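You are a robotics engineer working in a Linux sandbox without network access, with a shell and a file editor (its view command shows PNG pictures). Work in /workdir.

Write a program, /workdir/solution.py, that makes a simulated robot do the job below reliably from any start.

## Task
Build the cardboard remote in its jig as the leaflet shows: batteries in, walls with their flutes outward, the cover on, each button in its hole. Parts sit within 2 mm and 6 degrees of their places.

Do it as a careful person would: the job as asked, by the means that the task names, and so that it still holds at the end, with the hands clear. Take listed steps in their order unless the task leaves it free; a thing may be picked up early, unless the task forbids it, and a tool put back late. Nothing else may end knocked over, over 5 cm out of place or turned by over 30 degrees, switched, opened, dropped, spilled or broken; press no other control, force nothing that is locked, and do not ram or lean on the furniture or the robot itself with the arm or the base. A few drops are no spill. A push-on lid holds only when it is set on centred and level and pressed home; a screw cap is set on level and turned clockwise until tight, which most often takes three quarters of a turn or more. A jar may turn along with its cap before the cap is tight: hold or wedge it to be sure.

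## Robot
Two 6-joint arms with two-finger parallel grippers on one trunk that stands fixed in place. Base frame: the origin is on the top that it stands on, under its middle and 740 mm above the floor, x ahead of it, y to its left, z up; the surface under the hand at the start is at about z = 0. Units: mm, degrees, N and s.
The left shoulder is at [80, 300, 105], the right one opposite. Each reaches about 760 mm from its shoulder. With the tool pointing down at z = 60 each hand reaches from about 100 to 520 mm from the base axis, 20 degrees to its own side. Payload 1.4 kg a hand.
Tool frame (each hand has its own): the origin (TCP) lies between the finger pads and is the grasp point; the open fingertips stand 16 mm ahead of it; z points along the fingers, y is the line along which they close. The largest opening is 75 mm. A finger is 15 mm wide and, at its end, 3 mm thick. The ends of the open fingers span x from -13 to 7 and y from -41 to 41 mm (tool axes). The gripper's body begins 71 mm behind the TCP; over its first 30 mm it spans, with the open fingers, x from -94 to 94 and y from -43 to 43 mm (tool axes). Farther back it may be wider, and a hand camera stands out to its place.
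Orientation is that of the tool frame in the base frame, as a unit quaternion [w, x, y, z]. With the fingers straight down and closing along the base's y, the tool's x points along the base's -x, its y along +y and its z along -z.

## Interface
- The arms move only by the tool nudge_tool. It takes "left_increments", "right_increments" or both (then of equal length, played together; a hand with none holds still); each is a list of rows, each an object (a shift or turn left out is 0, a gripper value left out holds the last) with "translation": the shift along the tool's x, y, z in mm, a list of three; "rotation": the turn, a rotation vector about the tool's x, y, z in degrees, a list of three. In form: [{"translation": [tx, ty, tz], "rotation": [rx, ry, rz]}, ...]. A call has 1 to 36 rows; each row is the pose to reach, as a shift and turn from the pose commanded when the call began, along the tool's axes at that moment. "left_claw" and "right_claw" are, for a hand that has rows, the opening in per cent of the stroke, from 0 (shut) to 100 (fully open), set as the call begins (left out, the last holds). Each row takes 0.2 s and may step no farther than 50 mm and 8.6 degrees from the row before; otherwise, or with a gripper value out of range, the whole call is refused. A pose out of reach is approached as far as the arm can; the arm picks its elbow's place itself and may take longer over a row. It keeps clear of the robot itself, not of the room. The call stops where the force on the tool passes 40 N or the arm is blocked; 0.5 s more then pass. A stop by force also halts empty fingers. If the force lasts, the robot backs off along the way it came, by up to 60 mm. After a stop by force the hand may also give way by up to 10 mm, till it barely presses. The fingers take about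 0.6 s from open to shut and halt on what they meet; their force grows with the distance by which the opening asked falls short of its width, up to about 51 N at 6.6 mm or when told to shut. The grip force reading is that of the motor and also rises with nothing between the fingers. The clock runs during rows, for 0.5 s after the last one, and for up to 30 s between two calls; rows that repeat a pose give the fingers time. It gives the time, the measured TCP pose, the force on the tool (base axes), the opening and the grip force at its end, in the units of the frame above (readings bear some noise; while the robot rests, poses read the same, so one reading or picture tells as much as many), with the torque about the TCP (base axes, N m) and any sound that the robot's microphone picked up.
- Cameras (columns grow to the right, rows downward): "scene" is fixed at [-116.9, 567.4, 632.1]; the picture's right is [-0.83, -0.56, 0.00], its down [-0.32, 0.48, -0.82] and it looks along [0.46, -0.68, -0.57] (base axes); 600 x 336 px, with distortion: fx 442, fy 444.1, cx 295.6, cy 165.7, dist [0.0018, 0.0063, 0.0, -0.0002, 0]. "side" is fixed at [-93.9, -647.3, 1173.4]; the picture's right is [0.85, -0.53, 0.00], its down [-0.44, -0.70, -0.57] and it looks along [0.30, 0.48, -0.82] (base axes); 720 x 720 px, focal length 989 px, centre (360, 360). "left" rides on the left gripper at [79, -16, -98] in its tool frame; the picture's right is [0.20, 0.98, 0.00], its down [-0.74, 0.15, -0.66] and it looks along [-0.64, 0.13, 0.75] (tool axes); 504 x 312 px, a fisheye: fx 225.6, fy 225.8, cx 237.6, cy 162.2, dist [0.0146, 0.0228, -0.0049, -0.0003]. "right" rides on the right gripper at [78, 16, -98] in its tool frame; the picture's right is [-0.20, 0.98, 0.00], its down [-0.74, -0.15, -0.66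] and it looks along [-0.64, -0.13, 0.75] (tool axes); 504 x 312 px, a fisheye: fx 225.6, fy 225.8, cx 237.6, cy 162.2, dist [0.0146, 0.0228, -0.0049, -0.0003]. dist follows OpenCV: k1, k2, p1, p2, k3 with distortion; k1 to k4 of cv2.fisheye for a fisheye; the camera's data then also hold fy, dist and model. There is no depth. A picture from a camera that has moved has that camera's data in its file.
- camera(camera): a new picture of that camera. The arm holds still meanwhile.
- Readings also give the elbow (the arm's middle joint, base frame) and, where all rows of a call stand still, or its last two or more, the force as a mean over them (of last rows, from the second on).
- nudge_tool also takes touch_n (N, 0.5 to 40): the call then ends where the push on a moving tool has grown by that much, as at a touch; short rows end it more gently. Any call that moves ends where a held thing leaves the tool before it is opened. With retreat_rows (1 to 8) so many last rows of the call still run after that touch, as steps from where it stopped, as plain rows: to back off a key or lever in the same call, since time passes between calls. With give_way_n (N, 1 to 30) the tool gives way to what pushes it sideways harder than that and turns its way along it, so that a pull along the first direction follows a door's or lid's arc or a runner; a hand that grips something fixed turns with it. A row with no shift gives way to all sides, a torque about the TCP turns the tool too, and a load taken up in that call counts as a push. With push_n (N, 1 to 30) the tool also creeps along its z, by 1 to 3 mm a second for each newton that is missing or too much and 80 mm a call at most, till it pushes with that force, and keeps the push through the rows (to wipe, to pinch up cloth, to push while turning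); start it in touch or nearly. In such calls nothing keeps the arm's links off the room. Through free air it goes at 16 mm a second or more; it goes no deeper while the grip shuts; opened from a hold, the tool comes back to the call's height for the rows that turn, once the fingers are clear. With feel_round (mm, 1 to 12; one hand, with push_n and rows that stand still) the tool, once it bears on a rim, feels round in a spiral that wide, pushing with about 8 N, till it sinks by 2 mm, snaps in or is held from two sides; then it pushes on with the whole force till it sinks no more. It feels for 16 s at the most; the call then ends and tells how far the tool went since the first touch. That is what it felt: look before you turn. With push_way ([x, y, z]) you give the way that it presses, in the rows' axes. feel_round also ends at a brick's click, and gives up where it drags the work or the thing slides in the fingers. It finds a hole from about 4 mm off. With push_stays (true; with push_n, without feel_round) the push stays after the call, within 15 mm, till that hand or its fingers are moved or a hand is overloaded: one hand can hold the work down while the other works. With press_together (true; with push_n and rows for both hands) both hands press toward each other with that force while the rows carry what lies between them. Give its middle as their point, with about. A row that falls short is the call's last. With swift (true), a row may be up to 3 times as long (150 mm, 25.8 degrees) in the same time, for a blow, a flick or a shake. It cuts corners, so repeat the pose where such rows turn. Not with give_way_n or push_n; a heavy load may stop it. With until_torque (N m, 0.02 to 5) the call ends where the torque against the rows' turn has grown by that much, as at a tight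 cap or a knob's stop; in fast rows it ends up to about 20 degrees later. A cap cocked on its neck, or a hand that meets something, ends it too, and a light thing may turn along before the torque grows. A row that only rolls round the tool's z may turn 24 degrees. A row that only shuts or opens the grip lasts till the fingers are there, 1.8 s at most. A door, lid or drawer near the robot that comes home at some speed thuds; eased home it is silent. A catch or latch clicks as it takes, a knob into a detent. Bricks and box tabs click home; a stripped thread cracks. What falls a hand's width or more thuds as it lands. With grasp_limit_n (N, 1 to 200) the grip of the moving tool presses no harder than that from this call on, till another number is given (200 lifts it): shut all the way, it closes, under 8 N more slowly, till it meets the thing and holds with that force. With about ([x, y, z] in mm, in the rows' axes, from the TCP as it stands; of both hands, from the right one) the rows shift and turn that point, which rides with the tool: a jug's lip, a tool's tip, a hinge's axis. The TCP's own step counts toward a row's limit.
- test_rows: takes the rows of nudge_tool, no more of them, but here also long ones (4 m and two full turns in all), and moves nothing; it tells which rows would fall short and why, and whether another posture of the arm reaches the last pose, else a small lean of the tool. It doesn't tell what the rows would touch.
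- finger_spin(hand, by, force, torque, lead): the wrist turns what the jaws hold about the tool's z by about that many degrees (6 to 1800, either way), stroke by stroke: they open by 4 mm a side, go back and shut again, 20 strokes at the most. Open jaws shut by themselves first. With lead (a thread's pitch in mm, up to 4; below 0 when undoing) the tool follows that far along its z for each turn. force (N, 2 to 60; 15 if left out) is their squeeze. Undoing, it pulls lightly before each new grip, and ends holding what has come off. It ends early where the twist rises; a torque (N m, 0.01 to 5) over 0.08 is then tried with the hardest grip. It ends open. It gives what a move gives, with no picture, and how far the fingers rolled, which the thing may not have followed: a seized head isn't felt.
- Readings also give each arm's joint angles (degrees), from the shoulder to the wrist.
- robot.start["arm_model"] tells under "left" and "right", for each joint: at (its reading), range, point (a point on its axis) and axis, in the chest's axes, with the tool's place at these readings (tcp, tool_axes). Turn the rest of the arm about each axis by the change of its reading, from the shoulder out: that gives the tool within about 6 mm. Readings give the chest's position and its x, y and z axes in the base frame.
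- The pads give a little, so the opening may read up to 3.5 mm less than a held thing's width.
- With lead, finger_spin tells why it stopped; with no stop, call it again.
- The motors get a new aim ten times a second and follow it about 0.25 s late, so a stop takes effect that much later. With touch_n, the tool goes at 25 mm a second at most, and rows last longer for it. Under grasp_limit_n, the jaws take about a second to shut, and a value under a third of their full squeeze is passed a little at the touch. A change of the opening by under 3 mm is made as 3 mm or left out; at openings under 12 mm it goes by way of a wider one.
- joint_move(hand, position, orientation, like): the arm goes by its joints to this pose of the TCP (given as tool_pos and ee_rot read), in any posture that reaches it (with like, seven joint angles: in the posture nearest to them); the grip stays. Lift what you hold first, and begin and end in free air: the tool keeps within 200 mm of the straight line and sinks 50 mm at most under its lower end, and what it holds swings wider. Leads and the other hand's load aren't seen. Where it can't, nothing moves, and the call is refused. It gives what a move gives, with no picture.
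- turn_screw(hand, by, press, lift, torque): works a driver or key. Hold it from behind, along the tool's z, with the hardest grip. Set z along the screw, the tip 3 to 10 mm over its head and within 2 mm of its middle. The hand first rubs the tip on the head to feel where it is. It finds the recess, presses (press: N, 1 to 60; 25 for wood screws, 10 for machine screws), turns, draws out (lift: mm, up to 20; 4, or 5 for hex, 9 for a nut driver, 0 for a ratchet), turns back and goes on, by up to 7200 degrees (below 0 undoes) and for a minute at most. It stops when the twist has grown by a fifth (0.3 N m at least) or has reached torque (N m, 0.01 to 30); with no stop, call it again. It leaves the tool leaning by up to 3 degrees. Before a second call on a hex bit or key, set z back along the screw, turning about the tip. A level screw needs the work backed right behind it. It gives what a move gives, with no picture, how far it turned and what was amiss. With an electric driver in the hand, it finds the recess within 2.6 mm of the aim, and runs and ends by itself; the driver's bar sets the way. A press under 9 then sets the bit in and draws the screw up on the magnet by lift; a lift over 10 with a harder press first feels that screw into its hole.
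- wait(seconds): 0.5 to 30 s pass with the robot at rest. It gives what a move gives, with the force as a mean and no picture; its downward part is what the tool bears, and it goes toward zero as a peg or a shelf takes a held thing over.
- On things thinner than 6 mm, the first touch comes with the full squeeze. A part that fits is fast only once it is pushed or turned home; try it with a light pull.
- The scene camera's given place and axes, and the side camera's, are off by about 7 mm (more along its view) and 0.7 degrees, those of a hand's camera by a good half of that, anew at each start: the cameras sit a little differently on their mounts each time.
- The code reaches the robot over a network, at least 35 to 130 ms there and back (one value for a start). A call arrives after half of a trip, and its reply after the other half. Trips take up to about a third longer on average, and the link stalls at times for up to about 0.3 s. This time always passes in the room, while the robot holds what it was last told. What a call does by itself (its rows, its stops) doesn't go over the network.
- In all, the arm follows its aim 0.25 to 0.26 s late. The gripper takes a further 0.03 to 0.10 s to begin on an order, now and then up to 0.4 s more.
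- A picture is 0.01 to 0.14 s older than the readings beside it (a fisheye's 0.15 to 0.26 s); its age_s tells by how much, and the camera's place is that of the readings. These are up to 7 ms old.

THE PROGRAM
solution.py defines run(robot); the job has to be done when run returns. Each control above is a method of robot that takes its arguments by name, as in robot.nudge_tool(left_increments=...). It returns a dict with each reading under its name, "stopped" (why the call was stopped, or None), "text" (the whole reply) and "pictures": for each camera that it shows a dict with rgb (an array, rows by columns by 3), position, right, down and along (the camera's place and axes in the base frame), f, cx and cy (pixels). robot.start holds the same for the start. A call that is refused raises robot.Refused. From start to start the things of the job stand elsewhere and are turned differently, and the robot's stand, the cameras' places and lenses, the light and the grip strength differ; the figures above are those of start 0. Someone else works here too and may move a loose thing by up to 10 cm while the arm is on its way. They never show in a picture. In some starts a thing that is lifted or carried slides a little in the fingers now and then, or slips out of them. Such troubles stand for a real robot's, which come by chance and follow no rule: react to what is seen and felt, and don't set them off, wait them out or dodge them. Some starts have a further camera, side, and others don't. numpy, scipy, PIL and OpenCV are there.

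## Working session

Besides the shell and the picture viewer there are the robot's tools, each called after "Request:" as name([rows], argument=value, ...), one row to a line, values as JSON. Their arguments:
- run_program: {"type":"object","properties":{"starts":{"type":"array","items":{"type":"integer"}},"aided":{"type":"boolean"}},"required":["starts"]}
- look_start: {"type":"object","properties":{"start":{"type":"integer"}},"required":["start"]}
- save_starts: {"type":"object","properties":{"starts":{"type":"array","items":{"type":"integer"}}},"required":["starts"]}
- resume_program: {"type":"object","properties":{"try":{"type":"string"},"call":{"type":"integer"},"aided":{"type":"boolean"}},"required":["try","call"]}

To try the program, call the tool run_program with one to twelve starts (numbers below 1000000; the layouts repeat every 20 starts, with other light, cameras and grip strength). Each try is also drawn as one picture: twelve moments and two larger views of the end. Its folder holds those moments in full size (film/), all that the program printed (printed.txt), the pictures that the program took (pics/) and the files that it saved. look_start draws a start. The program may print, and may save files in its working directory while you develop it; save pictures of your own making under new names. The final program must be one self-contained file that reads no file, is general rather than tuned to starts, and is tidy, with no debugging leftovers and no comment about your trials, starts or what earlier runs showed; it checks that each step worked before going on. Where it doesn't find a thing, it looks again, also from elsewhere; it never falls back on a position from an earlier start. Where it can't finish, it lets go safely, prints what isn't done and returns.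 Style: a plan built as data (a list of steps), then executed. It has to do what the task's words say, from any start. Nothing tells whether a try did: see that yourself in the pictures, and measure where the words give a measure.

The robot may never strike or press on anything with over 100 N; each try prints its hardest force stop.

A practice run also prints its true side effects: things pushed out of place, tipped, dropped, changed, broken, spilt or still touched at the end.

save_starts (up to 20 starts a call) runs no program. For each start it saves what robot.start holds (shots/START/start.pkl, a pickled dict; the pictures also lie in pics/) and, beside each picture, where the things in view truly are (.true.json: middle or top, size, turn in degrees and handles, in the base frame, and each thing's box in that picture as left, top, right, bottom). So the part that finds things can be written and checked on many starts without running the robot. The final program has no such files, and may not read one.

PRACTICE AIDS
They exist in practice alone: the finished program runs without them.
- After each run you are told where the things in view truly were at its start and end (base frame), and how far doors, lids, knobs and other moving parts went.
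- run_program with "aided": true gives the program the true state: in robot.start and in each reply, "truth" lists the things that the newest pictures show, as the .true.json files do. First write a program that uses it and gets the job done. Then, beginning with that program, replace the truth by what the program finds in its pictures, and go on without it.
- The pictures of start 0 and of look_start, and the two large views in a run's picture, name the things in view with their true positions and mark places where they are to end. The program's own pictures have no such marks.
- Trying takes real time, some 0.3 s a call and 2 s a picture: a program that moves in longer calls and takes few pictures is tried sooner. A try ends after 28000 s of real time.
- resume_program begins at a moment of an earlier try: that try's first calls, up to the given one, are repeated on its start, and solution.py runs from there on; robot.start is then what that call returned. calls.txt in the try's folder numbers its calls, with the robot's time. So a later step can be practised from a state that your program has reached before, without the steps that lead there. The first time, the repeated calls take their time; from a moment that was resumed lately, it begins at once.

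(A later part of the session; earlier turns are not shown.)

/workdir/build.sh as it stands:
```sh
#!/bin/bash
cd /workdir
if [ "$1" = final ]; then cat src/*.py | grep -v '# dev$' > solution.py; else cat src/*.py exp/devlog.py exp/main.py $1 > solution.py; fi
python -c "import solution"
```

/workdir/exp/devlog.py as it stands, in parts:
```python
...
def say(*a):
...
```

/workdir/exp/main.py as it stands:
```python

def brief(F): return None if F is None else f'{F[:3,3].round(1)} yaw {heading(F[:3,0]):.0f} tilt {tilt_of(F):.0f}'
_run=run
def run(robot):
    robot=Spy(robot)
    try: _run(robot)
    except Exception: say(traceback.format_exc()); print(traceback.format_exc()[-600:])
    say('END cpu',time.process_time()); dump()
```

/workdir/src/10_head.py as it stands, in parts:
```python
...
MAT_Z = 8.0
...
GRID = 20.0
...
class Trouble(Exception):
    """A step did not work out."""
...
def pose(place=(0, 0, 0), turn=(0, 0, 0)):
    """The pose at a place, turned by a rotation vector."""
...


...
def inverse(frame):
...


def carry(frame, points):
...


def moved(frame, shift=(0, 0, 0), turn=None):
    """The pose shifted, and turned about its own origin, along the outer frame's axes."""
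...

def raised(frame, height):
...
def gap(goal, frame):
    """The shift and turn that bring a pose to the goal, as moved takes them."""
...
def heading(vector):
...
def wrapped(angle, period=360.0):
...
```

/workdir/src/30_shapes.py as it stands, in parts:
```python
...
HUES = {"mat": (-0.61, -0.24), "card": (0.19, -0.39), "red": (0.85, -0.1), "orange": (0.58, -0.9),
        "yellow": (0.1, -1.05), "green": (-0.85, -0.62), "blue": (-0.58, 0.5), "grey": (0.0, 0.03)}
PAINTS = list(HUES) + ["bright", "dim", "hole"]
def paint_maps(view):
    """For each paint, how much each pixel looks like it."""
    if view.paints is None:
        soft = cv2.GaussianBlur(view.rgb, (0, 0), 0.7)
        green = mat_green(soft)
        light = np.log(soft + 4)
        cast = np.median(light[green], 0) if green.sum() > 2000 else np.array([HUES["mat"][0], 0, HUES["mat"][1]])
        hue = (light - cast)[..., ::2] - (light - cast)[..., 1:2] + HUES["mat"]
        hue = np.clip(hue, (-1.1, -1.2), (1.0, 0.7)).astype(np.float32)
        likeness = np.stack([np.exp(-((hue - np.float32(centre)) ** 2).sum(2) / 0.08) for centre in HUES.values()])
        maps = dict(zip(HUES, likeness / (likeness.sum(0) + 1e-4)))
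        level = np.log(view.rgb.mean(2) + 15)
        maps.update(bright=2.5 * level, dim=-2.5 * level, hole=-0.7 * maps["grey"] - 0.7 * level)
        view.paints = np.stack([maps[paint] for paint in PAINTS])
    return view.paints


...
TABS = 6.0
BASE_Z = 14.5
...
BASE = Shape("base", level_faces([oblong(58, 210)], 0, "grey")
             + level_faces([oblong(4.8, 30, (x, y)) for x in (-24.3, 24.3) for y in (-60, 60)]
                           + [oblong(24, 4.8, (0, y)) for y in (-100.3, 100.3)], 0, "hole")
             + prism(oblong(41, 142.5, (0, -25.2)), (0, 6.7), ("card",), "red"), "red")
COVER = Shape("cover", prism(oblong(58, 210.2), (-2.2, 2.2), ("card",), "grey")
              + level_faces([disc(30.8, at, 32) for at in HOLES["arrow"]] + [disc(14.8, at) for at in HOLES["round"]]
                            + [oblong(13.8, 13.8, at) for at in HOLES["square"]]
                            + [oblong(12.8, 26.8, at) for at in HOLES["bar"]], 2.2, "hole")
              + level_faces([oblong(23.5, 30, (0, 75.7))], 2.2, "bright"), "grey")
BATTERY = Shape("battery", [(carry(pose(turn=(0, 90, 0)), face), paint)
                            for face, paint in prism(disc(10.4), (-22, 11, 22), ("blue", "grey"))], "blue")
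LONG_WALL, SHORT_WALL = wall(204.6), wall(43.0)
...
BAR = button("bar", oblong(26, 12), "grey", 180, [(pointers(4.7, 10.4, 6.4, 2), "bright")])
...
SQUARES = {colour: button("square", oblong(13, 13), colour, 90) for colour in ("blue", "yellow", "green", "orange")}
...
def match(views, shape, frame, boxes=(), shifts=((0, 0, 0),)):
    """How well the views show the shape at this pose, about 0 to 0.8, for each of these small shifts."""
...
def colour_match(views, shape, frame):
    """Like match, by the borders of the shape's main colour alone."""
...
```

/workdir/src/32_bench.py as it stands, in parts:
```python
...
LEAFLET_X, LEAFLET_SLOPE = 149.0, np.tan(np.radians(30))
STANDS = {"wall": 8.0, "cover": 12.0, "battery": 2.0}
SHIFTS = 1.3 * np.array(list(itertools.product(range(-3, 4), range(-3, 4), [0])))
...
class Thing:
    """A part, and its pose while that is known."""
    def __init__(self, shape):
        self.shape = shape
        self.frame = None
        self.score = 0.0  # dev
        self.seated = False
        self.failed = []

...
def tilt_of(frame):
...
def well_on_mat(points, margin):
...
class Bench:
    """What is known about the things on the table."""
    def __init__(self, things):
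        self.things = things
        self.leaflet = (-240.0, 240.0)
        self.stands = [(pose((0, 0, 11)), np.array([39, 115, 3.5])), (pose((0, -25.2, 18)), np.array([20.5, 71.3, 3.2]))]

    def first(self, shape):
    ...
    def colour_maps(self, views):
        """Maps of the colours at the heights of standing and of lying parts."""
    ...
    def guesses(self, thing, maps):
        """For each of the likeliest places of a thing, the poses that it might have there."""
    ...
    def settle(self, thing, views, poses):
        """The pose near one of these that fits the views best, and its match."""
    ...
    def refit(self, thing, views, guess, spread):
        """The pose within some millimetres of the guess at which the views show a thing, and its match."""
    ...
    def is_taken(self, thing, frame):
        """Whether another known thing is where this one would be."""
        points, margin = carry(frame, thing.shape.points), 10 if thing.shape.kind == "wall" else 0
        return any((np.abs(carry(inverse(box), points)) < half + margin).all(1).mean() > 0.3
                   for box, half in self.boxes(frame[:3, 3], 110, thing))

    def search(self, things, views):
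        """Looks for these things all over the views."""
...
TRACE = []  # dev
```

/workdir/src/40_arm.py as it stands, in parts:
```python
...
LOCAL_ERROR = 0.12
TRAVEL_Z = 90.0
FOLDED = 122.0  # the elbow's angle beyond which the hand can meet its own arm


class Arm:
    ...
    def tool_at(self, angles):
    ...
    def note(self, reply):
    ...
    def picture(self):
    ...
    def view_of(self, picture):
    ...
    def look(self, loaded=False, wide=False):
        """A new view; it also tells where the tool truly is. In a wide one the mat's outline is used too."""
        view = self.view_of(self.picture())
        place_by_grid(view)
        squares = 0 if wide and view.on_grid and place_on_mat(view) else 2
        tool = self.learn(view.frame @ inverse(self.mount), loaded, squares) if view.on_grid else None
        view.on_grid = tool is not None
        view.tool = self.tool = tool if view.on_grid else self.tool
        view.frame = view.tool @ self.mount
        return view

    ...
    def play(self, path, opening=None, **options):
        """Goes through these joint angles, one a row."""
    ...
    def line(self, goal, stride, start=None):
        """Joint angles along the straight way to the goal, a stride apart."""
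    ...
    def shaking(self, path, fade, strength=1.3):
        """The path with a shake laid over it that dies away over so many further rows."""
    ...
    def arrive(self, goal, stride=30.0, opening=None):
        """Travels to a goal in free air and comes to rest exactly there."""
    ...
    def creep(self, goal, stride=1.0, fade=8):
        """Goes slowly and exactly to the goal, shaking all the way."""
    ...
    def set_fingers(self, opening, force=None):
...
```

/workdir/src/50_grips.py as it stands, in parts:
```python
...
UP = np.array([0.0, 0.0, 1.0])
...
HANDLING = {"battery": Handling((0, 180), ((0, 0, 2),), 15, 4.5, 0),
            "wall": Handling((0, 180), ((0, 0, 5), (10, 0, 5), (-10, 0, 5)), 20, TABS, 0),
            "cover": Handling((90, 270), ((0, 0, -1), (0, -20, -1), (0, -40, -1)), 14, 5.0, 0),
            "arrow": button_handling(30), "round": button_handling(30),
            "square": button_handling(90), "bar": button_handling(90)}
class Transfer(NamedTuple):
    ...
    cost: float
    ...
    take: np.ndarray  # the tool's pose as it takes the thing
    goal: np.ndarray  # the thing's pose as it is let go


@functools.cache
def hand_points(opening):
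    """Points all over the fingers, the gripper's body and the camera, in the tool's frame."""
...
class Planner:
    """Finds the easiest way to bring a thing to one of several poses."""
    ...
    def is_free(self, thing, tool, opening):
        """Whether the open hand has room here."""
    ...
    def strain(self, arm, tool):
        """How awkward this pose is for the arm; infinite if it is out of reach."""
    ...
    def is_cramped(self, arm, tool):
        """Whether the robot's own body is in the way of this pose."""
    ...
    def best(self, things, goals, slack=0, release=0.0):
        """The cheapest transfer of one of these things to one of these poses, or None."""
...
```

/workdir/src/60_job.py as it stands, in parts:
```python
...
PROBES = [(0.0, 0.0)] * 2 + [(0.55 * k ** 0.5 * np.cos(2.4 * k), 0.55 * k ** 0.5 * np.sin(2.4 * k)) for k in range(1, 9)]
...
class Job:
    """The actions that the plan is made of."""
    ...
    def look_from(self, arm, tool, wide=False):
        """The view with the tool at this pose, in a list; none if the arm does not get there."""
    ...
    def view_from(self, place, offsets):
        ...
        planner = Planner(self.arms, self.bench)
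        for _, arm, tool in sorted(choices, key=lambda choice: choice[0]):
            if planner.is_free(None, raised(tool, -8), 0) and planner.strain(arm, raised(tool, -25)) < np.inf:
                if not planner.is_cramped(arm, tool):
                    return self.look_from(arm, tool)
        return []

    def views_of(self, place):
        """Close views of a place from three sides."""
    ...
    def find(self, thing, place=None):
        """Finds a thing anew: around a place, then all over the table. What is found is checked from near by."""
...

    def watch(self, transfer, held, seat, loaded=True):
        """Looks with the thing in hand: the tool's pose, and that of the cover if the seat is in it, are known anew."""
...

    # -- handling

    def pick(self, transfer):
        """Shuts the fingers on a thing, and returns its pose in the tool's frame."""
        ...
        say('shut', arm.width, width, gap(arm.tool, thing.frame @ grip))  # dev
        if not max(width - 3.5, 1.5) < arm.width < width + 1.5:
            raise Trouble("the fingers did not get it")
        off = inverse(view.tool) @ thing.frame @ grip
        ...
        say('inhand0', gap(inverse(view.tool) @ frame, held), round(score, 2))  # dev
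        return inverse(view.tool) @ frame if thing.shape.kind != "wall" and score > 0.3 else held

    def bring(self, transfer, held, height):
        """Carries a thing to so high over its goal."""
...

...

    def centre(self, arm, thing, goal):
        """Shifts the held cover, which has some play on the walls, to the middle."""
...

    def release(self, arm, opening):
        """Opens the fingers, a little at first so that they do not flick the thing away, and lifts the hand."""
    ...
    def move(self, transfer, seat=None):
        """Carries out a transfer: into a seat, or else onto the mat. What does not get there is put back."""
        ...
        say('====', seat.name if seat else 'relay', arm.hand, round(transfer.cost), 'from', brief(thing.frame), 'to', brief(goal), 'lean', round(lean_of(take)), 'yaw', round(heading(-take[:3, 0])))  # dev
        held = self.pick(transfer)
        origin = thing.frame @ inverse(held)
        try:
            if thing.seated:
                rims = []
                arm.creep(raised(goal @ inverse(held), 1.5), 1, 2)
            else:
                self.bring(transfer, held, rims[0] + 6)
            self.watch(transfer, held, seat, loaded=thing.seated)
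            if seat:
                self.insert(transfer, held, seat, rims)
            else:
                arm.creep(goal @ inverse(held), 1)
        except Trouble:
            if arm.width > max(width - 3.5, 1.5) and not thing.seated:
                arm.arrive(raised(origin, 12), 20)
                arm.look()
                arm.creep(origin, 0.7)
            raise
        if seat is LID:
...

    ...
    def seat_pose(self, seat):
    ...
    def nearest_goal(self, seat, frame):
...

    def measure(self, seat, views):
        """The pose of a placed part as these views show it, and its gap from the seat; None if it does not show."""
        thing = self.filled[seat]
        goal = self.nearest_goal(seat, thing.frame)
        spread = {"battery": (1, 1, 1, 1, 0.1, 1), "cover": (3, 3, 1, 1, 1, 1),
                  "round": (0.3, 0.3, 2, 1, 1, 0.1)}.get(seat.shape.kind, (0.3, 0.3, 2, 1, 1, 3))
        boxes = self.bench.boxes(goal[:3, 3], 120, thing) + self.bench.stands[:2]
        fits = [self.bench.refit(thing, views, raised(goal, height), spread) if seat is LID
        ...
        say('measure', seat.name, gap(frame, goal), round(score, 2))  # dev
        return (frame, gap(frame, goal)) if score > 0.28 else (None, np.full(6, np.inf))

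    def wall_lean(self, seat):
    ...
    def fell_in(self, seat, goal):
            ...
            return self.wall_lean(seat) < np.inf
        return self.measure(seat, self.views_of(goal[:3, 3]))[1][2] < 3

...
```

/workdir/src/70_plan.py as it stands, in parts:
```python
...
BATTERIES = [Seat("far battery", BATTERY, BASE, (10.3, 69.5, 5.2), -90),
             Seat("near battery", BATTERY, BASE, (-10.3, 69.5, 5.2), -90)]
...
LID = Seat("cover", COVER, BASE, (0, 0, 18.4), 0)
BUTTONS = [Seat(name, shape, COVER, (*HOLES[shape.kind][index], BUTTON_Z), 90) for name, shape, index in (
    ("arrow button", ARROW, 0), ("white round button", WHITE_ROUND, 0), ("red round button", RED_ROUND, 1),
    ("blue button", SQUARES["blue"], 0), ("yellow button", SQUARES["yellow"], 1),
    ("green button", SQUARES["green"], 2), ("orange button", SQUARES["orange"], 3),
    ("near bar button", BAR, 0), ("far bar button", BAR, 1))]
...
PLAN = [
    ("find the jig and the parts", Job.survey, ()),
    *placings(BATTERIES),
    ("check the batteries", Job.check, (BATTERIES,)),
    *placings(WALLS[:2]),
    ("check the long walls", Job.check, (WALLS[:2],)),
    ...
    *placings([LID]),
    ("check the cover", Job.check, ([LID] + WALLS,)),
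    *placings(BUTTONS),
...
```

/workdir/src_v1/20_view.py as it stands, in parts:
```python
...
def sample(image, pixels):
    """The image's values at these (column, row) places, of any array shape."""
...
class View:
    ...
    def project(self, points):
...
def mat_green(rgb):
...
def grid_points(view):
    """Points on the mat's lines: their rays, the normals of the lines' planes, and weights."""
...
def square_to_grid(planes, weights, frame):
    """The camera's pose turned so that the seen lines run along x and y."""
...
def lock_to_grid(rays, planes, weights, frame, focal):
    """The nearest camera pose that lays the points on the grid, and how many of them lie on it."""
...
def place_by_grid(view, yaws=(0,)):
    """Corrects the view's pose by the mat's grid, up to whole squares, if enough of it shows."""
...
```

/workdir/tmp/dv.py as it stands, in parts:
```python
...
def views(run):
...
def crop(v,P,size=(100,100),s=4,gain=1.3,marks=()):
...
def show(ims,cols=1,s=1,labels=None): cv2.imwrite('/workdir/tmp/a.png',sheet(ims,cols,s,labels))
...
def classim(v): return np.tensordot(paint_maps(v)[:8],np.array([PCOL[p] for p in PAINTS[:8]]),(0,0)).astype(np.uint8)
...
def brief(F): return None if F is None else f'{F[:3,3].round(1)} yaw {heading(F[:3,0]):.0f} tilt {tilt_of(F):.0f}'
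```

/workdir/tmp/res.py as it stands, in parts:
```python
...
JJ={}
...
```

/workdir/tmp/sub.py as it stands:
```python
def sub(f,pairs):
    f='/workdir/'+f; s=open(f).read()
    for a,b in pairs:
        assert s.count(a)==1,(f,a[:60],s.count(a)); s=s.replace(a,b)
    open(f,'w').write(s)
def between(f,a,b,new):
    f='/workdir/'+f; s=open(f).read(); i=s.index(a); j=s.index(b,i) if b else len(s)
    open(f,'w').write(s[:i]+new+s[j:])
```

```bash
cd /workdir/tmp && cat > t46.py <<'E'
from dv import *
V=views('018_start204')
for i in (83,166,194):
    v=V[i]; rays,planes,w=grid_points(v); print(i,v.hand,len(rays),v.angles,v.loaded)
    for start in (square_to_grid(planes,w,v.frame),v.frame):
        F,c,s=lock_to_grid(rays,planes,w,start,v.focal[0]); print('  ',gap(start,v.frame)[3:],gap(F@inverse(inverse(v.tool)@v.frame),v.tool),c,s)
show([cv2.convertScaleAbs(V[i].rgb[...,::-1],alpha=1.2) for i in (83,166,194)],3,.9)
E
python t46.py; grep -E " v8[2-4] " ../runs/018_start204/say.txt | sed 's/  */ /g' | cut -c1-140
```

```text
83 left 4105 [27.98 38.89 60.09 73.03 90.57 56.26] False
   [-0.58 -2.72  0.36] [10.93 -3.93 13.24 -1.27 -2.64  0.15] 1487 0.9408185840707964
   [0. 0. 0.] [-9.07 -3.93 13.24 -1.27 -2.64  0.15] 1480 0.9416828658705915
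166 left 4206 [27.84 39.72 59.69 73.67 90.53 56.21] False
   [-1.22 -2.69  0.36] [12.67 -5.08 13.62 -1.4  -3.    0.1 ] 1526 0.9299892703862661
   [0. 0. 0.] [-7.33 -5.09 13.62 -1.4  -3.    0.1 ] 1529 0.9321897614580541
194 left 3704 [31.88 51.55 38.43 74.4  90.73 90.55] False
   [1.22 2.47 0.48] [ -7.73   5.41 -14.29   1.61   2.15   0.11] 1312 0.9330855018587361
   [0. 0. 0.] [ 12.27   5.41 -14.29   1.61   2.15   0.11] 1304 0.9328334895345205
[228 v82 t465] lean far long wall 4.5 0.11 000000000000000000001100000000000000 [ 32. -80. 167.]
[230 v83 t467] lean near long wall 3.5 0.38 566666666555566666554321100000000000 [-17. -70. 178.]
[232 v84 t469] lean short wall by the pad 4.25 0.08 000000000000000000000000000000000000 [-28. -95. 182.]
```

View /workdir/tmp/a.png

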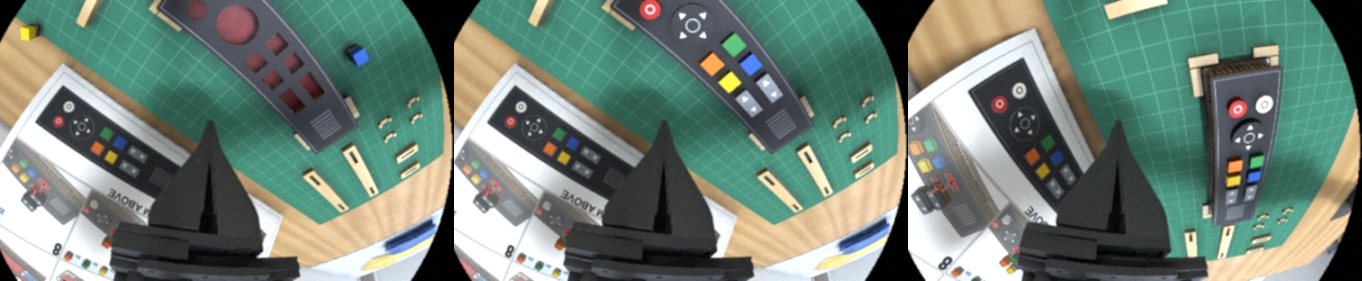

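```bash
cd /workdir/tmp && cat > t47.py <<'E'
from dv import *
R='018_start204'; D=views(R).D; L=pickle.load(open(f'/workdir/runs/{R}/log.pkl','rb'))
for i in (38,52,58,68,83,166,194):
    c=D[i]['call']; print(i,D[i]['angles']-D[i]['aim'],[(L[k][0][:3],L[k][1].get('left_increments'),L[k][2].get('t'),L[k][2].get('left_tool_pos')) for k in range(c-3,c)])
print([k for k in L[c-1][2]])
for R in sorted(glob.glob('/workdir/runs/018*')):
    D=views(R.split('/')[-1]).D; L=pickle.load(open(R+'/log.pkl','rb'))
    for sh in (False,True):
        m=np.array([np.linalg.norm(gap(d['tool'],d['before'])[:3]) for d in D[18:] if d['shaken']==sh and not d['loaded']]); print(R[-3:],sh,len(m),np.percentile(m,[50,90,100]),end=' | ')
    print()
E
python t47.py
```

```text
38 [-0.02  0.21 -0.44  0.2   0.12 -0.05] [('nud', 7, 205.4, [451.6, 329.7, 56.0]), ('nud', 34, 212.8, [412.7, 77.5, 55.6]), ('cam', None, None, None)]
52 [-0.07 -0.22 -0.32 -0.08 -0.02 -0.05] [('nud', 36, 297.5, [386.7, -22.0, 63.5]), ('nud', 5, 299.0, [386.8, -23.8, 64.4]), ('cam', None, None, None)]
58 [-0.16  0.15  0.12  0.16 -0.12 -0.28] [('nud', 7, 333.7, [387.2, -27.4, 61.5]), ('nud', 36, 341.6, [305.0, 415.4, 67.4]), ('cam', None, None, None)]
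68 [-0.15  0.11 -0.26 -0.36  0.02 -0.05] [('nud', 11, 393.6, [453.8, 29.8, 87.2]), ('joi', None, 394.4, [456.6, 29.7, 87.6]), ('cam', None, None, None)]
83 [-0.12  0.62 -1.17  0.17 -0.03 -0.23] [('cam', None, None, None), ('nud', 5, 467.0, [437.8, 59.7, 89.8]), ('cam', None, None, None)]
166 [-0.32  1.1  -1.42  0.69 -0.07 -0.33] [('cam', None, None, None), ('nud', 6, 1015.0, [437.1, 61.2, 85.4]), ('cam', None, None, None)]
194 [-0.08  0.09  0.64 -0.94  0.16  0.16] [('nud', 7, 1128.1, [491.5, -19.1, 100.7]), ('joi', None, 1128.9, [493.9, -19.2, 97.4]), ('cam', None, None, None)]
['stopped', 'taken', 'truth']
201 False 30 [1.82 2.3  2.86] | 201 True 56 [1.04 2.63 3.58] | 
204 False 206 [2.51 4.54 6.6 ] | 204 True 73 [1.6  4.03 8.41] | 
205 False 30 [1.83 2.68 3.11] | 205 True 59 [1.02 2.49 5.71] | 
206 False 27 [1.83 2.82 3.81] | 206 True 58 [0.6  2.42 4.32] | 
207 False 35 [1.44 2.12 2.7 ] | 207 True 62 [0.8  2.28 2.94] | 
211 False 24 [2.02 2.56 3.06] | 211 True 48 [1.2  2.71 3.06] | 
212 False 49 [1.58 2.27 2.64] | 212 True 64 [0.85 2.17 3.23] | 
219 False 36 [1.89 2.49 4.25] | 219 True 63 [1.03 2.94 5.11] | 
```

```bash
cd /workdir/tmp && python - <<'E'
from sub import *
sub('src/40_arm.py',[('''        view = self.view_of(self.picture())
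        place_by_grid(view)
        squares''','''        view = self.view_of(self.picture())
        place_by_grid(view)
        off = gap(view.frame @ inverse(self.mount), self.tool)
        if np.linalg.norm([*wrapped(off[:2], GRID), off[2]]) > SWAY:
            self.note(self.robot.wait(seconds=1.2))
            view = self.view_of(self.picture())
            place_by_grid(view)
        squares'''),
('TRAVEL_Z = 90.0\n','TRAVEL_Z = 90.0\nSWAY = 3.5  # a picture that is farther than this from the readings may have been taken while the arm still swayed\n')])
sub('src/32_bench.py',[('''        self.seated = False
''','''        self.held = None  # its pose in the frame of the tool that took it last
        self.seated = False
'''),
('''        """Whether another known thing is where this one would be."""
        points, margin = carry(frame, thing.shape.points), 10 if thing.shape.kind == "wall" else 0
        return any((np.abs(carry(inverse(box), points)) < half + margin).all(1).mean() > 0.3
                   for box, half in self.boxes(frame[:3, 3], 110, thing))
''','''        """Whether another known thing, or the jig, is where this one would be."""
        points, margin = carry(frame, thing.shape.points), 10 if thing.shape.kind == "wall" else 0
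        boxes = [(box, half + margin) for box, half in self.boxes(frame[:3, 3], 110, thing)] + [JIG]
        return any((np.abs(carry(inverse(box), points)) < half).all(1).mean() > 0.25 for box, half in boxes)
'''),
('''        self.stands = [(pose((0, 0, 11)), np.array([39, 115, 3.5])), (pose((0, -25.2, 18)), np.array([20.5, 71.3, 3.2]))]
''','''        self.stands = [JIG, PAD]
'''),
('''STANDS = {''','''JIG = (pose((0, 0, 11)), np.array([39, 115, 3.5]))
PAD = (pose((0, -25.2, 18)), np.array([20.5, 71.3, 3.2]))
STANDS = {''')])
sub('src/60_job.py',[('self.bench.stands[:2]','[JIG, PAD]'),
('''        for _, arm, tool in sorted(choices, key=lambda choice: choice[0]):
            if planner.is_free(None, raised(tool, -8), 0) and planner.strain(arm, raised(tool, -25)) < np.inf:
                if not planner.is_cramped(arm, tool):
                    return self.look_from(arm, tool)
        return []
''','''        stations = ((arm, tool) for _, arm, tool in sorted(choices, key=lambda choice: choice[0])
                    if planner.is_free(None, raised(tool, -8), 0) and planner.strain(arm, raised(tool, -25)) < np.inf
                    and not planner.is_cramped(arm, tool))
        for arm, tool in itertools.islice(stations, 3):
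            for view in self.look_from(arm, tool):
                if view.on_grid or not well_on_mat(place, 20):
                    return [view]
        return []
''')])
between('src/60_job.py','    def watch(','    # -- handling','''    def watch(self, transfer, seat, loaded=True):
        """Looks with the thing in hand: the tool's pose, and that of the cover if the seat is in it, are known anew."""
        _, thing, arm, _, _, _ = transfer
        view = arm.look(loaded)
        thing.frame = arm.tool @ thing.held
        if not transfer.is_held():
            raise Trouble("it slipped out of the fingers")
        if seat and seat.on is COVER:
            cover = self.bench.first(COVER)
            frame, score = self.bench.refit(cover, [view], cover.frame, (2, 2, 0.05, 0.05, 0.05, 1))
            say('cover', gap(frame, self.seat_pose(LID)), round(score, 2))  # dev
            cover.frame = frame if score > 0.35 else cover.frame
        return view

    def slide_by_sight(self, thing, view):
        """How far a battery or the cover has slid down in the fingers."""
        slides = np.arange(0, 12, 0.5)
        scores = match([view], thing.shape, thing.frame, (), -slides[:, None] * UP)
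        slide = slides[scores.argmax()]
        return slide if slide >= 2 and scores.max() > max(scores[0] + 0.15, 0.35) else 0.0

    def slide_by_touch(self, transfer, seat):
        """How far a wall has slid down in the fingers: it is set down on the base beside its slots."""
        _, thing, arm, _, _, goal = transfer
        beside = goal @ pose((0, -3.2, TABS) if thing.shape is SHORT_WALL else (5, 0, TABS)) @ inverse(thing.held)
        height = gap(arm.tool, beside)[2] + TABS + 2.5
        arm.creep(raised(arm.tool, TABS + 2.5), 2, 0)
        arm.creep(raised(beside, height), 1, 4)
        arm.creep(raised(beside, -4), 0.7, 4)
        self.watch(transfer, seat)
        return gap(arm.tool, beside)[2]

    def gauge(self, transfer, seat, by_touch=False):
        """Allows for a part's having slid down in the fingers, and returns by how much. A button's slide is harmless."""
        _, thing, arm, _, _, _ = transfer
        view, slide = self.watch(transfer, seat, thing.seated), 0.0
        if thing.shape in (BATTERY, COVER):
            slide = self.slide_by_sight(thing, view)
        elif thing.shape.kind == "wall" and by_touch:
            slide = np.clip(self.slide_by_touch(transfer, seat), 0, 9)
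        if slide or by_touch: say('SLID', slide)  # dev
        thing.frame = raised(thing.frame, -slide)
        thing.held = inverse(arm.tool) @ thing.frame
        return slide

''')
sub('src/50_grips.py',[('''    goal: np.ndarray  # the thing's pose as it is let go
''','''    goal: np.ndarray  # the thing's pose as it is let go

    def is_held(self):
        return max(self.width - 3.5, 1.5) < self.arm.width < self.width + 1.5
''')])
E
sed -n '/    # -- handling/,/    # -- checking/p' ../src/60_job.py | head -5; python - <<'E'
import pickle,numpy as np
from res import JJ
L=pickle.load(open('/workdir/runs/018_start205/log.pkl','rb')); last=None
for i in range(330,392):
    T=[t for t in L[i][2].get('truth') or [] if 'square' in t['name'] and (abs(t['centre'][0]-JJ[5][0])>110)]
    s=[(np.array(t['centre'])-JJ[5]).tolist()+[t['yaw'],t['tilt']] for t in T]
    if s and s!=last: print(i,s,L[i][2].get('right_gripper_width')); last=s
E
```

```text
    # -- handling

    def pick(self, transfer):
        """Shuts the fingers on a thing, and returns its pose in the tool's frame."""
        _, thing, arm, width, take, _ = transfer
330 [[150.0, -288.0, 7.0, 41.0, 90]] 17.5
338 [[150.0, -289.0, 7.0, -44.0, 91]] 12.5
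340 [[149.0, -288.0, 12.0, -39.0, 91]] 12.5
342 [[-139.0, -59.0, 18.0, 85.0, 93]] 12.5
343 [[-140.0, -62.0, 17.0, 80.0, 94]] 12.5
345 [[-140.0, -56.0, 15.0, 77.0, 93]] 12.5
346 [[-140.0, -56.0, 15.0, -46.0, 90]] 15.5
364 [[-140.0, -56.0, 15.0, -25.0, 90]] 33.0
365 [[-140.0, -56.0, 15.0, -31.0, 90]] None
366 [[-140.0, -56.0, 15.0, 0.0, 90]] 12.5
368 [[-140.0, -58.0, 23.0, 7.0, 90]] 12.5
370 [[-120.0, -20.0, 20.0, -89.0, 24]] 12.5
372 [[-117.0, -16.0, 19.0, -89.0, 23]] 12.5
373 [[-117.0, -21.0, 18.0, -89.0, 0]] 15.5
390 [[-116.0, -21.0, 18.0, -91.0, 2]] 12.5
```

```bash
cd /workdir/tmp && python - <<'E'
from sub import *
sub('src/60_job.py',[('''"""Shuts the fingers on a thing, and returns its pose in the tool's frame."""''','''"""Shuts the fingers on a thing, and notes how it is held."""'''),
('''        if not max(width - 3.5, 1.5) < arm.width < width + 1.5:
''','''        if not transfer.is_held():
'''),
('''        return inverse(view.tool) @ frame if thing''','''        thing.held = inverse(view.tool) @ frame if thing''')])
between('src/60_job.py','    def bring(','    def centre(','''    def bring(self, transfer, height):
        """Carries a thing to so high over its goal."""
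        _, thing, arm, _, _, goal = transfer
        arm.play(arm.shaking(arm.line(raised(thing.frame @ inverse(thing.held), 10), 2.5), 0))
        thing.frame = None
        arm.arrive(raised(goal @ inverse(thing.held), height), 20)

    def home(self, transfer, seat):
        """The tool's pose when the held part sits in its seat."""
        return self.nearest_goal(seat, transfer.goal) @ inverse(transfer.thing.held)

    def lower(self, transfer, seat, level, aside):
        """Lowers the held part to a level over its seat, or below 0 presses it home; returns how far off it stays."""
        arm, aim = transfer.arm, moved(self.home(transfer, seat), (*aside, 0))
        over = arm.line(raised(aim, min(gap(arm.tool, aim)[2] + 2, level + 6.5) if level > 0 else level), 1.0)
        arm.play(arm.shaking(over + arm.line(raised(aim, level), 0.5, over[-1]), 4))
        self.watch(transfer, seat)
        for depth in (15, 40) if level < 0 else ():
            if 1.0 < gap(arm.tool, aim)[2] < HANDLING[seat.shape.kind].rim - 0.7:
                arm.creep(raised(aim, -depth), 2, 2)
                arm.creep(raised(aim, level), 4, 2)
                self.watch(transfer, seat)
                say('pushed', depth)  # dev
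        say('lower', level, aside, gap(arm.tool, self.home(transfer, seat)))  # dev
        return gap(arm.tool, aim)[:3]

    def insert(self, transfer, seat, rims):
        """Lowers the held part past each rim and home; where it catches, lifts it and tries beside."""
        arm, carrier = transfer.arm, self.bench.first(seat.on)
        levels = [rim - 4 for rim in rims] + [-3.0] * (seat.on is BASE)
        probes, probe, bias, step, catches = list(PROBES), np.zeros(2), np.zeros(2), 0, 0
        while step < len(levels):
            off = self.lower(transfer, seat, levels[step], probe - bias)
            if off[2] < max(levels[step] + 2.2, 1.4):
                probe, step = np.zeros(2), step + 1
                continue
            catches += levels[step] < TABS
            if catches == 3 and self.gauge(transfer, seat, by_touch=True) > 1.5:
                probes = list(PROBES)
            arm.creep(raised(arm.tool_at(arm.aim), gap(arm.tool, arm.tool_at(arm.aim))[2] + 2.5), 2, 0)
            if not probes:
                raise Trouble("it does not go in")
            bias = 0.8 * bias + 0.4 * np.clip(off[:2] - bias, -1.5, 1.5)
            probe, step = np.array(probes.pop(0)), min(step, max(len(rims) - 1, 0))
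        if seat.on is COVER:
            carrier.frame = moved(carrier.frame, np.clip(gap(self.seat_pose(LID), carrier.frame)[:3], -2, 2))
        arm.creep(raised(self.home(transfer, seat), HANDLING[seat.shape.kind].release), 1.5, 6)

''')
sub('src/60_job.py',[('''        held = self.pick(transfer)
        origin = thing.frame @ inverse(held)
''','''        self.pick(transfer)
        origin = thing.frame
'''),
('''                arm.creep(raised(goal @ inverse(held), 1.5), 1, 2)
            else:
                self.bring(transfer, held, rims[0] + 6)
            self.watch(transfer, held, seat, loaded=thing.seated)
            if seat:
                self.insert(transfer, held, seat, rims)
            else:
                arm.creep(goal @ inverse(held), 1)
        except Trouble:
            if arm.width > max(width - 3.5, 1.5) and not thing.seated:
                arm.arrive(raised(origin, 12), 20)
                arm.look()
                arm.creep(origin, 0.7)
''','''                arm.creep(raised(goal @ inverse(thing.held), 1.5), 1, 2)
            else:
                self.bring(transfer, rims[0] + 8)
            self.gauge(transfer, seat)
            if seat:
                self.insert(transfer, seat, rims)
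            else:
                arm.creep(goal @ inverse(thing.held), 1)
        except Trouble:
            if transfer.is_held() and not thing.seated:
                arm.arrive(raised(origin @ inverse(thing.held), 12), 20)
                arm.look()
                arm.creep(origin @ inverse(thing.held), 0.7)
''')])
E
cd .. && ./build.sh && grep -n "held" src/60_job.py | grep -v "thing.held" | cut -c1-150
cd tmp; cat > t48.py <<'E'
from dv import *
V=views('018_start205'); W=[V[i] for i in (121,122,123)]
t=Thing(SQUARES['green']); b=Thing(BASE); b.frame=pose((0,0,BASE_Z)); B=Bench([b,t])
B.search([t],W); print(TRACE,brief(t.frame))
P=next(B.guesses(t,B.colour_maps(W))); print(len(P),sorted({(round(tilt_of(p)),round(heading(p[:3,2]))) for p in P}))
ims=[over(v,t.shape,t.frame,(50,50),5) for v in W]
for yaw in (0,180):
    F,sc=B.settle(t,W,[pose((-140,-56,14.5),(0,0,yaw))@pose(turn=(90,0,0))]); print(brief(F),sc)
    ims+=[over(v,t.shape,F,(50,50),5) for v in W]
show(ims,3)
E
python t48.py
```

```text
111:        if not transfer.is_held():
154:        """Shuts the fingers on a thing, and notes how it is held."""
175:        if not transfer.is_held():
178:        held = pose(off[:3, 3] * (1, 0, 1), turn_of(off) * (0, 1, 0)) @ inverse(grip)
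180:        frame, score = self.bench.refit(thing, [view], view.tool @ held, spread)
181:        say('inhand0', gap(inverse(view.tool) @ frame, held), round(score, 2))  # dev
192:        """The tool's pose when the held part sits in its seat."""
196:        """Lowers the held part to a level over its seat, or below 0 presses it home; returns how far off it stays."""
211:        """Lowers the held part past each rim and home; where it catches, lifts it and tries beside."""
233:        """Shifts the held cover, which has some play on the walls, to the middle."""
268:            if transfer.is_held() and not thing.seated:
[('square', [-9.0, -20.0, 31.0], 0, 0.45)] [ -9.2 -19.7  31.2] yaw 89 tilt 0
36 [(0, 0), (90, -165), (90, -150), (90, -135), (90, -120), (90, -105), (90, -90), (90, -75), (90, -60), (90, -45), (90, -30), (90, -15), (90, 0), (90, 15), (90, 30), (90, 45), (90, 60), (90, 75), (90, 90), (90, 105), (90, 120), (90, 135), (90, 150), (90, 165), (90, 180), (180, -90), (180, -75), (180, -60), (180, -45), (180, -30), (180, -15)]
[-139.9  -56.6   14.9] yaw -0 tilt 91 0.14914753340580963
[-139.8  -56.4   14.5] yaw 179 tilt 85 0.1469147407536034
```

View /workdir/tmp/a.png

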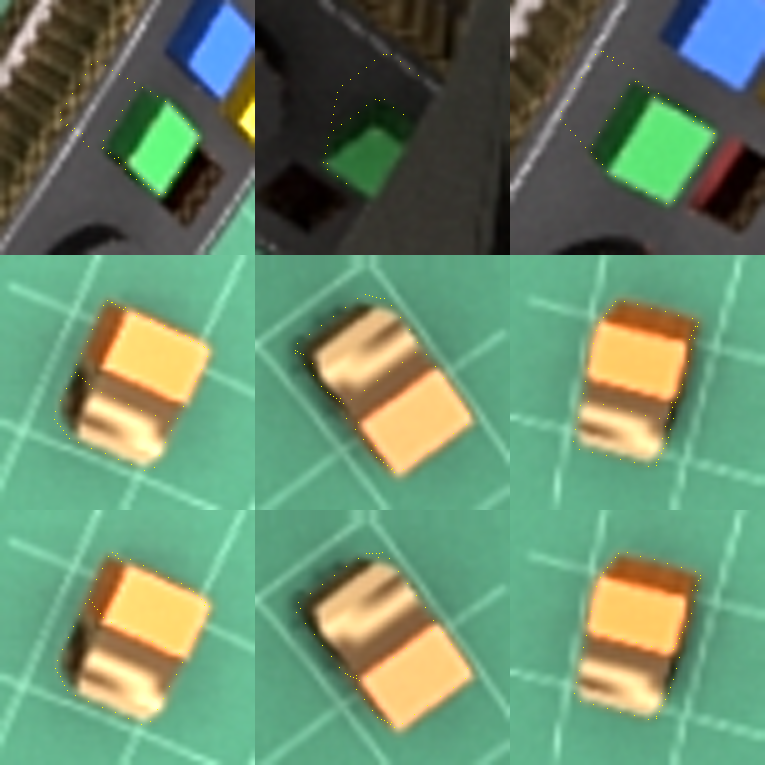

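```bash
cd /workdir/tmp && cat > t48.py <<'E'
from dv import *
V=views('018_start205'); W=[V[i] for i in (121,122,123)]
t=Thing(SQUARES['orange']); b=Thing(BASE); b.frame=pose((0,0,BASE_Z)); B=Bench([b,t])
B.search([t],W); print(TRACE,brief(t.frame))
P=next(B.guesses(t,B.colour_maps(W))); print(len(P),P[0][:3,3],sorted({(round(tilt_of(p)),round(heading(p[:3,2]))) for p in P}))
ims=[over(v,t.shape,t.frame,(50,50),5,gain=1) for v in W]
F,sc=B.settle(t,W,[pose((-140,-56,14.5),(0,0,180))@pose(turn=(90,0,0))]); print(brief(F),sc)
for v in W:
    for p in ((0,6.5,6),(0,6.5,0),(0,6.5,-6),(0,0,10)):
        px=v.project(carry(F,p)); c=sample(v.rgb,px); print(c,np.log(c[::2]/c[1]),PAINTS[paint_maps(v)[:8,int(px[1]),int(px[0])].argmax()],end=' | ')
    print(np.median(v.rgb[mat_green(v.rgb)],0))
    r=v.rgb; v.rgb=classim(v)[...,::-1].astype(np.float32); ims.append(crop(v,F[:3,3],(50,50),5,1))
show(ims,3)
E
python t48.py
```

```text
[('square', [-139.0, -54.0, 18.0], 173, 0.35), ('square', [-139.0, -53.0, 18.0], 178, 0.21), ('square', [-143.0, -55.0, 15.0], 89, 0.15), ('square', [-139.0, -54.0, 18.0], 173, 0.35), ('square', [-139.0, -53.0, 18.0], 178, 0.21), ('square', [-143.0, -55.0, 15.0], 89, 0.15)] [-139.4  -54.4   18.4] yaw -1 tilt 173
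31 [-140.   -56.    14.5] [(0, 0), (90, -165), (90, -150), (90, -135), (90, -120), (90, -105), (90, -90), (90, -75), (90, -60), (90, -45), (90, -30), (90, -15), (90, 0), (90, 15), (90, 30), (90, 45), (90, 60), (90, 75), (90, 90), (90, 105), (90, 120), (90, 135), (90, 150), (90, 165), (90, 180), (180, -90), (180, -75), (180, -60), (180, -45), (180, -30), (180, -15)]
[-139.8  -56.5   14.7] yaw 179 tilt 84 0.26079290456981186
[255.   157.12  81.38] [ 0.48 -0.66] orange | [108.16  77.29  48.99] [ 0.34 -0.46] card | [165.95 130.27  85.74] [ 0.24 -0.42] card | [167.07 126.11  78.93] [ 0.28 -0.47] card | [ 74. 131. 103.]
[236.77 148.77  90.89] [ 0.46 -0.49] card | [94.86 67.45 44.3 ] [ 0.34 -0.42] card | [150.04 118.35  78.33] [ 0.24 -0.41] card | [235.94 149.2   91.24] [ 0.46 -0.49] card | [ 64. 117.  91.]
[248.46 145.91  73.46] [ 0.53 -0.69] orange | [99.88 70.38 42.19] [ 0.35 -0.51] card | [166.25 131.02  87.38] [ 0.24 -0.41] card | [114.19  59.66  20.19] [ 0.65 -1.08] orange | [ 69. 124.  97.]
```

View /workdir/tmp/a.png

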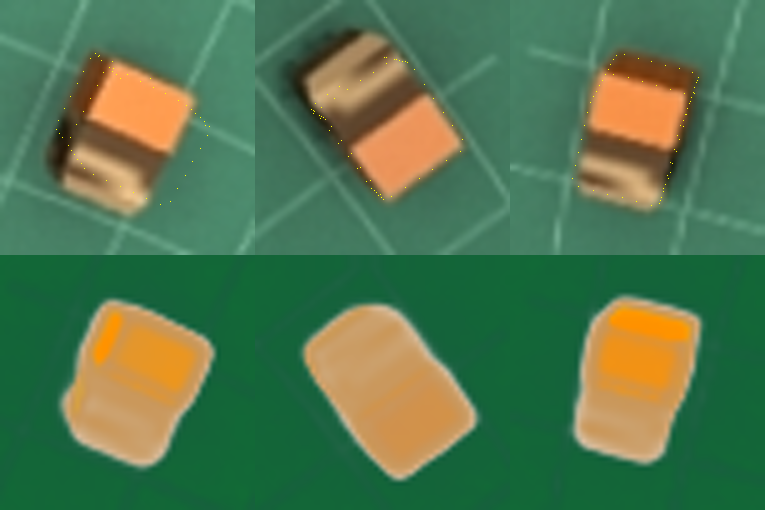

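```bash
cd /workdir/tmp && cat t39.py; nproc; cat > t49.py <<'E'
from dv import *
import re
# mean near-view scores by kind for all upright picks of run 018 (first follow view)
NM={s.name:s for s in BATTERIES+[LID]+BUTTONS}; T={n:[] for n in NM}
for R in sorted(glob.glob('/workdir/runs/01[28]_*')):
    V=views(R.split('/')[-1]); S=open(R+'/say.txt').read().split('\n'); seen=set()
    for l in S:
        n=next((n for n in NM if '==== '+n in l),None)
        if n and n not in seen:
            seen.add(n); m=re.search(r'v(\d+).*from \[(.*?)\] yaw (\S+) tilt (\S+)',l)
            if float(m.group(4))>5: continue
            F=pose(np.array(m.group(2).split(),float),(0,0,float(m.group(3)))); v=V[int(m.group(1))+1]; t=Thing(NM[n].shape)
            F,s=Bench([t]).refit(t,[v],F,(2,2,.02,.1,.1,3)); T[n].append((s+colour_match([v],t.shape,F))/2)
for n in T: print(n[:12].ljust(12),np.percentile(T[n],[0,10,25,50,100]))
E
python t49.py; python - <<'E'
from sub import *
sub('src/30_shapes.py',[('''        light = np.log(soft + 4)
        cast = np.median(light[green], 0) if green.sum() > 2000 else np.array([HUES["mat"][0], 0, HUES["mat"][1]])
        hue = (light - cast)[..., ::2] - (light - cast)[..., 1:2] + HUES["mat"]
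''','''        mat = np.median(soft[green], 0) + 4 if green.sum() > 2000 else 125 * np.exp(np.insert(HUES["mat"], 1, 0))
        sheen = np.clip(0.7 * (soft.max(2) - 1.4 * mat[1]), 0, 0.55 * soft.min(2))
        light = np.log((soft - sheen[..., None] + 4) / mat)
        hue = light[..., ::2] - light[..., 1:2] + HUES["mat"]
''')])
E
python t49.py; python t48.py | cut -c1-250 | sed -n '1p;3p'
```

```text
from t37 import *
import time
for run in sys.argv[1:]:
    vs,B=setup(run); TRACE.clear(); t0=time.time(); B.search([t for t in B.things if not t.seated],vs)
    print(run,len(vs),round(time.time()-t0),len(TRACE),' '.join(f"{t.frame[:3,3].round(1)}{heading(t.frame[:3,0]):.1f}/{t.score:.2f}" if t.frame is not None else 'NONE' for t in B.things if t.shape.kind=='wall'),'|',' '.join(f"{t.shape.kind[:2]}{t.score:.2f}" if t.frame is not None else 'NONE'+t.shape.kind for t in B.things[1:] if t.shape.kind!='wall' and (t.frame is None or t.score<0.5)))
2
far battery  [0.66 0.68 0.7  0.72 0.75]
near battery [0.67 0.7  0.71 0.73 0.75]
cover        [0.69 0.7  0.71 0.73 0.79]
arrow button [0.54 0.61 0.63 0.65 0.69]
white round  [0.42 0.48 0.52 0.54 0.61]
red round bu [-0.    0.39  0.78  0.79  0.81]
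blue button  [-0.   -0.    0.64  0.67  0.7 ]
yellow butto [0.5  0.55 0.58 0.6  0.66]
green button [0.51 0.53 0.53 0.56 0.62]
orange butto [0.5  0.56 0.6  0.64 0.7 ]
near bar but [0.56 0.59 0.63 0.65 0.7 ]
far bar butt [0.51 0.56 0.62 0.65 0.67]
far battery  [0.66 0.68 0.7  0.72 0.75]
near battery [0.67 0.7  0.71 0.73 0.75]
cover        [0.69 0.7  0.71 0.73 0.79]
arrow button [0.54 0.61 0.63 0.65 0.69]
white round  [0.42 0.48 0.52 0.54 0.6 ]
red round bu [-0.    0.39  0.78  0.79  0.81]
blue button  [-0.   -0.    0.64  0.67  0.7 ]
yellow butto [0.5  0.55 0.58 0.6  0.66]
green button [0.51 0.53 0.53 0.56 0.62]
orange butto [0.5  0.57 0.6  0.66 0.7 ]
near bar but [0.56 0.59 0.63 0.65 0.7 ]
far bar butt [0.51 0.56 0.62 0.65 0.67]
[('square', [-140.0, -57.0, 15.0], 86, 0.52)] [-140.   -56.8   14.7] yaw 179 tilt 86
[-140.   -56.8   14.7] yaw 179 tilt 86 0.5217390455864709
```

```bash
cd /workdir/tmp && python - <<'E'
from sub import *
sub('src/60_job.py',[('''    def measure(self, seat, views):
        """The pose of a placed part as these views show it, and its gap from the seat; None if it does not show."""
''','''    def measure(self, seat, given=()):
        """The pose of a placed part as the given views or else closer ones show it, or None; and its gap from the seat."""
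'''),
('''        spread = {"battery"''','''        views = given or self.views_of(goal[:3, 3])
        spread = {"battery"'''),
('''        return (frame, gap(frame, goal)) if score > 0.28 else (None, np.full(6, np.inf))
''','''        if score > 0.28:
            return frame, gap(frame, goal)
        return self.measure(seat) if given else (None, np.full(6, np.inf))
'''),
('self.measure(seat, self.views_of(goal[:3, 3]))[1][2] < 3','self.measure(seat)[1][2] < 3')])
E
cd .. && ./build.sh; cd tmp; cat > t50.py <<'E'
import sys,glob,pickle,re,numpy as np
np.set_printoptions(precision=1,suppress=True,linewidth=200)
# when do slides happen: thing z minus read tool z at each call between shut and brought
for R in sorted(glob.glob(f'/workdir/runs/{sys.argv[1]}*')):
    S=open(R+'/say.txt').read().split('\n'); L=pickle.load(open(R+'/log.pkl','rb'))
    for l in S:
        if '====' in l: name=l.split('====')[1][:22]; hand='left' if ' left ' in l else 'right'
        if ' shut ' in l: a=int(l[1:].split()[0])
        if ' brought ' in l:
            b=int(l[1:].split()[0]); out=[]
            for n,k,r in L[a-2:b]:
                if hand+'_tool_pos' in r and r.get('truth'):
                    p=np.array(r[hand+'_tool_pos']); t=min([t for t in r['truth'] if re.search('wall|button|battery|cover',t['name'])],key=lambda t:np.linalg.norm(t['centre']-p+(0,0,15))); out.append((t['centre'][2],round(t['centre'][2]-p[2],1)))
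            if any(k in R+name for k in sys.argv[2:]): print(R[-3:],name,np.array(out).tolist())
E
python t50.py 018_start212 'by the p' cover; python t50.py 018_start211 'red'; python slip.py 012 1.6; python t50.py 012_start118 'far bar' batt
```

```text
212  short wall by the pad [[21.0, -19.4], [29.0, -19.7], [35.0, -25.7], [36.0, -25.9]]
212  short wall by the pad [[21.0, -19.8], [32.0, -19.7], [37.0, -18.6], [37.0, -18.9]]
212  cover right 30 from [ [[20.0, -11.7], [28.0, -12.6], [35.0, -19.3]]
212  cover right 36 from [ [[21.0, -11.4], [28.0, -11.8], [41.0, -13.5]]
212  cover right 23 from [ [[31.0, -15.0], [32.0, -15.0]]
212  cover right 22 from [ [[31.0, -14.6], [31.0, -14.7]]
211  red round button righ [[18.0, -18.0], [27.0, -18.3], [50.0, -20.3]]
start102  short wall by the pad short wall [ 0.1 -0.6 -0.1] [ 0.4  0.3 -1.7] 1  [ 0.11 -0.04 1.07 0.06 2.08 -0.02] 0.49 3.8 [ 0.0
012_start102 16
012_start103 16
start107  yellow button right 4 square button [-0.7  0.9  2.8] [ 1.4 -1.4 -2.9] 0  [ 0.29 0.03 1.75 -0.01 -6.68 0.09] 0.61 12.5 [ 0.
012_start107 24
start108  near long wall left 7 long wall [-0.1  0.4  3. ] [0.2 0.7 2.7] 0  [-0.07 -0.03 0.91 0.04 1.11 -0.34] 0.59 3.6 [ 0.0
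012_start108 16
012_start109 9
012_start110 16
012_start114 16
start118  far bar button left 1 bar button [ 0.1 -0.3  1.9] [-0.3 -0.2  2.2] 1  [ 1.06 -0.12 0. -0.05 -5.48 0. ] 0.65 25.2 [ 0.02
012_start118 16
118  far battery left 10 f [[16.0, -13.7], [26.0, -13.6], [29.0, -13.5]]
118  near battery left 10  [[16.0, -13.2], [26.0, -12.9], [28.0, -14.1]]
118  far bar button left 1 [[18.0, -22.3], [24.0, -22.4], [53.0, -21.4]]
```

```bash
cd /workdir && cat > exp/e7.py <<'E'

# fault injection; the mode goes by where the jig stands
MODES={(339,-5):'drop',(339,-55):'drop',(289,-55):'drop',(389,95):'slide',(389,-55):'slide',(389,45):'lying',(339,145):'lying',(389,145):'lying'}
_plan_run=_run
def _run(robot):
    c=[t['centre'] for t in robot.start['truth'] if 'cover' in t['name']][0]
    mode=MODES[min(MODES,key=lambda j:np.hypot(j[0]+65-c[0],j[1]-235-c[1]))]; say('MODE',mode); done=set()
    rng=np.random.default_rng(int(robot.start['left_tool_pos'][0]*10))
    _bring,_pick,_place=Job.bring,Job.pick,Job.place
    def bring(self,transfer,height):
        _,thing,arm,_,_,goal=transfer
        if thing not in done:
            done.add(thing); h=rng.choice([9,12,16,22]); say('INJECT drop',h)
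            arm.play(arm.shaking(arm.line(raised(thing.frame@inverse(thing.held),h),2.5),0)); arm.set_fingers(arm.width+3.3)
            raise Trouble('injected')
        _bring(self,transfer,height)
    def pick(self,transfer):
        thing,arm=transfer.thing,transfer.arm
        if thing in done: return _pick(self,transfer)
        done.add(thing); s={'wall':rng.uniform(3.5,6.3),'battery':3.,'cover':rng.uniform(4,6)}.get(thing.shape.kind,4.); say('INJECT slide',s)
        _pick(self,transfer._replace(take=raised(transfer.take,s)))
        thing.held=inverse(arm.tool)@raised(arm.tool@thing.held,s); thing.frame=raised(thing.frame,s)
    def lay(job):
        for seat in BUTTONS:
            t=next(t for t in job.bench.things if t.shape is seat.shape and t not in done); done.add(t)
            if t.frame is None: continue
            P=Planner(job.arms,job.bench)
            for k in range(30):
                turn=pose(turn=(0,0,rng.uniform(0,360)))@pose(turn=(90,0,0) if seat.shape is not BAR or seat is BUTTONS[-1] else (0,90,0))
                p=t.frame[:2,3]
                if not well_on_mat(p,12): break
                tr=P.best([t],[moved(turn@pose(turn=(0,0,a)),(*p,MAT_Z+t.shape.depth(turn))) for a in range(0,360,180 if t.shape is BAR else 90)],18,.5)
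                if tr:
                    try: job.move(tr)
                    except Trouble as e: say('TROUBLE lay',e); job.release(tr.arm,tr.width+7)
                    job.find(t,t.frame[:3,3] if t.frame is not None else tr.goal[:3,3]); break
        say('INJECT laid')
    if mode=='drop': Job.bring=bring
    if mode=='slide': Job.pick=pick
    if mode=='lying': PLAN.insert([s[0] for s in PLAN].index('check the cover')+1,('lay',lay,()))
    global print
    print=lambda *a: say('PRINT',*a)
    _plan_run(robot)
E
./build.sh exp/e7.py
```

```text
(no output)
```

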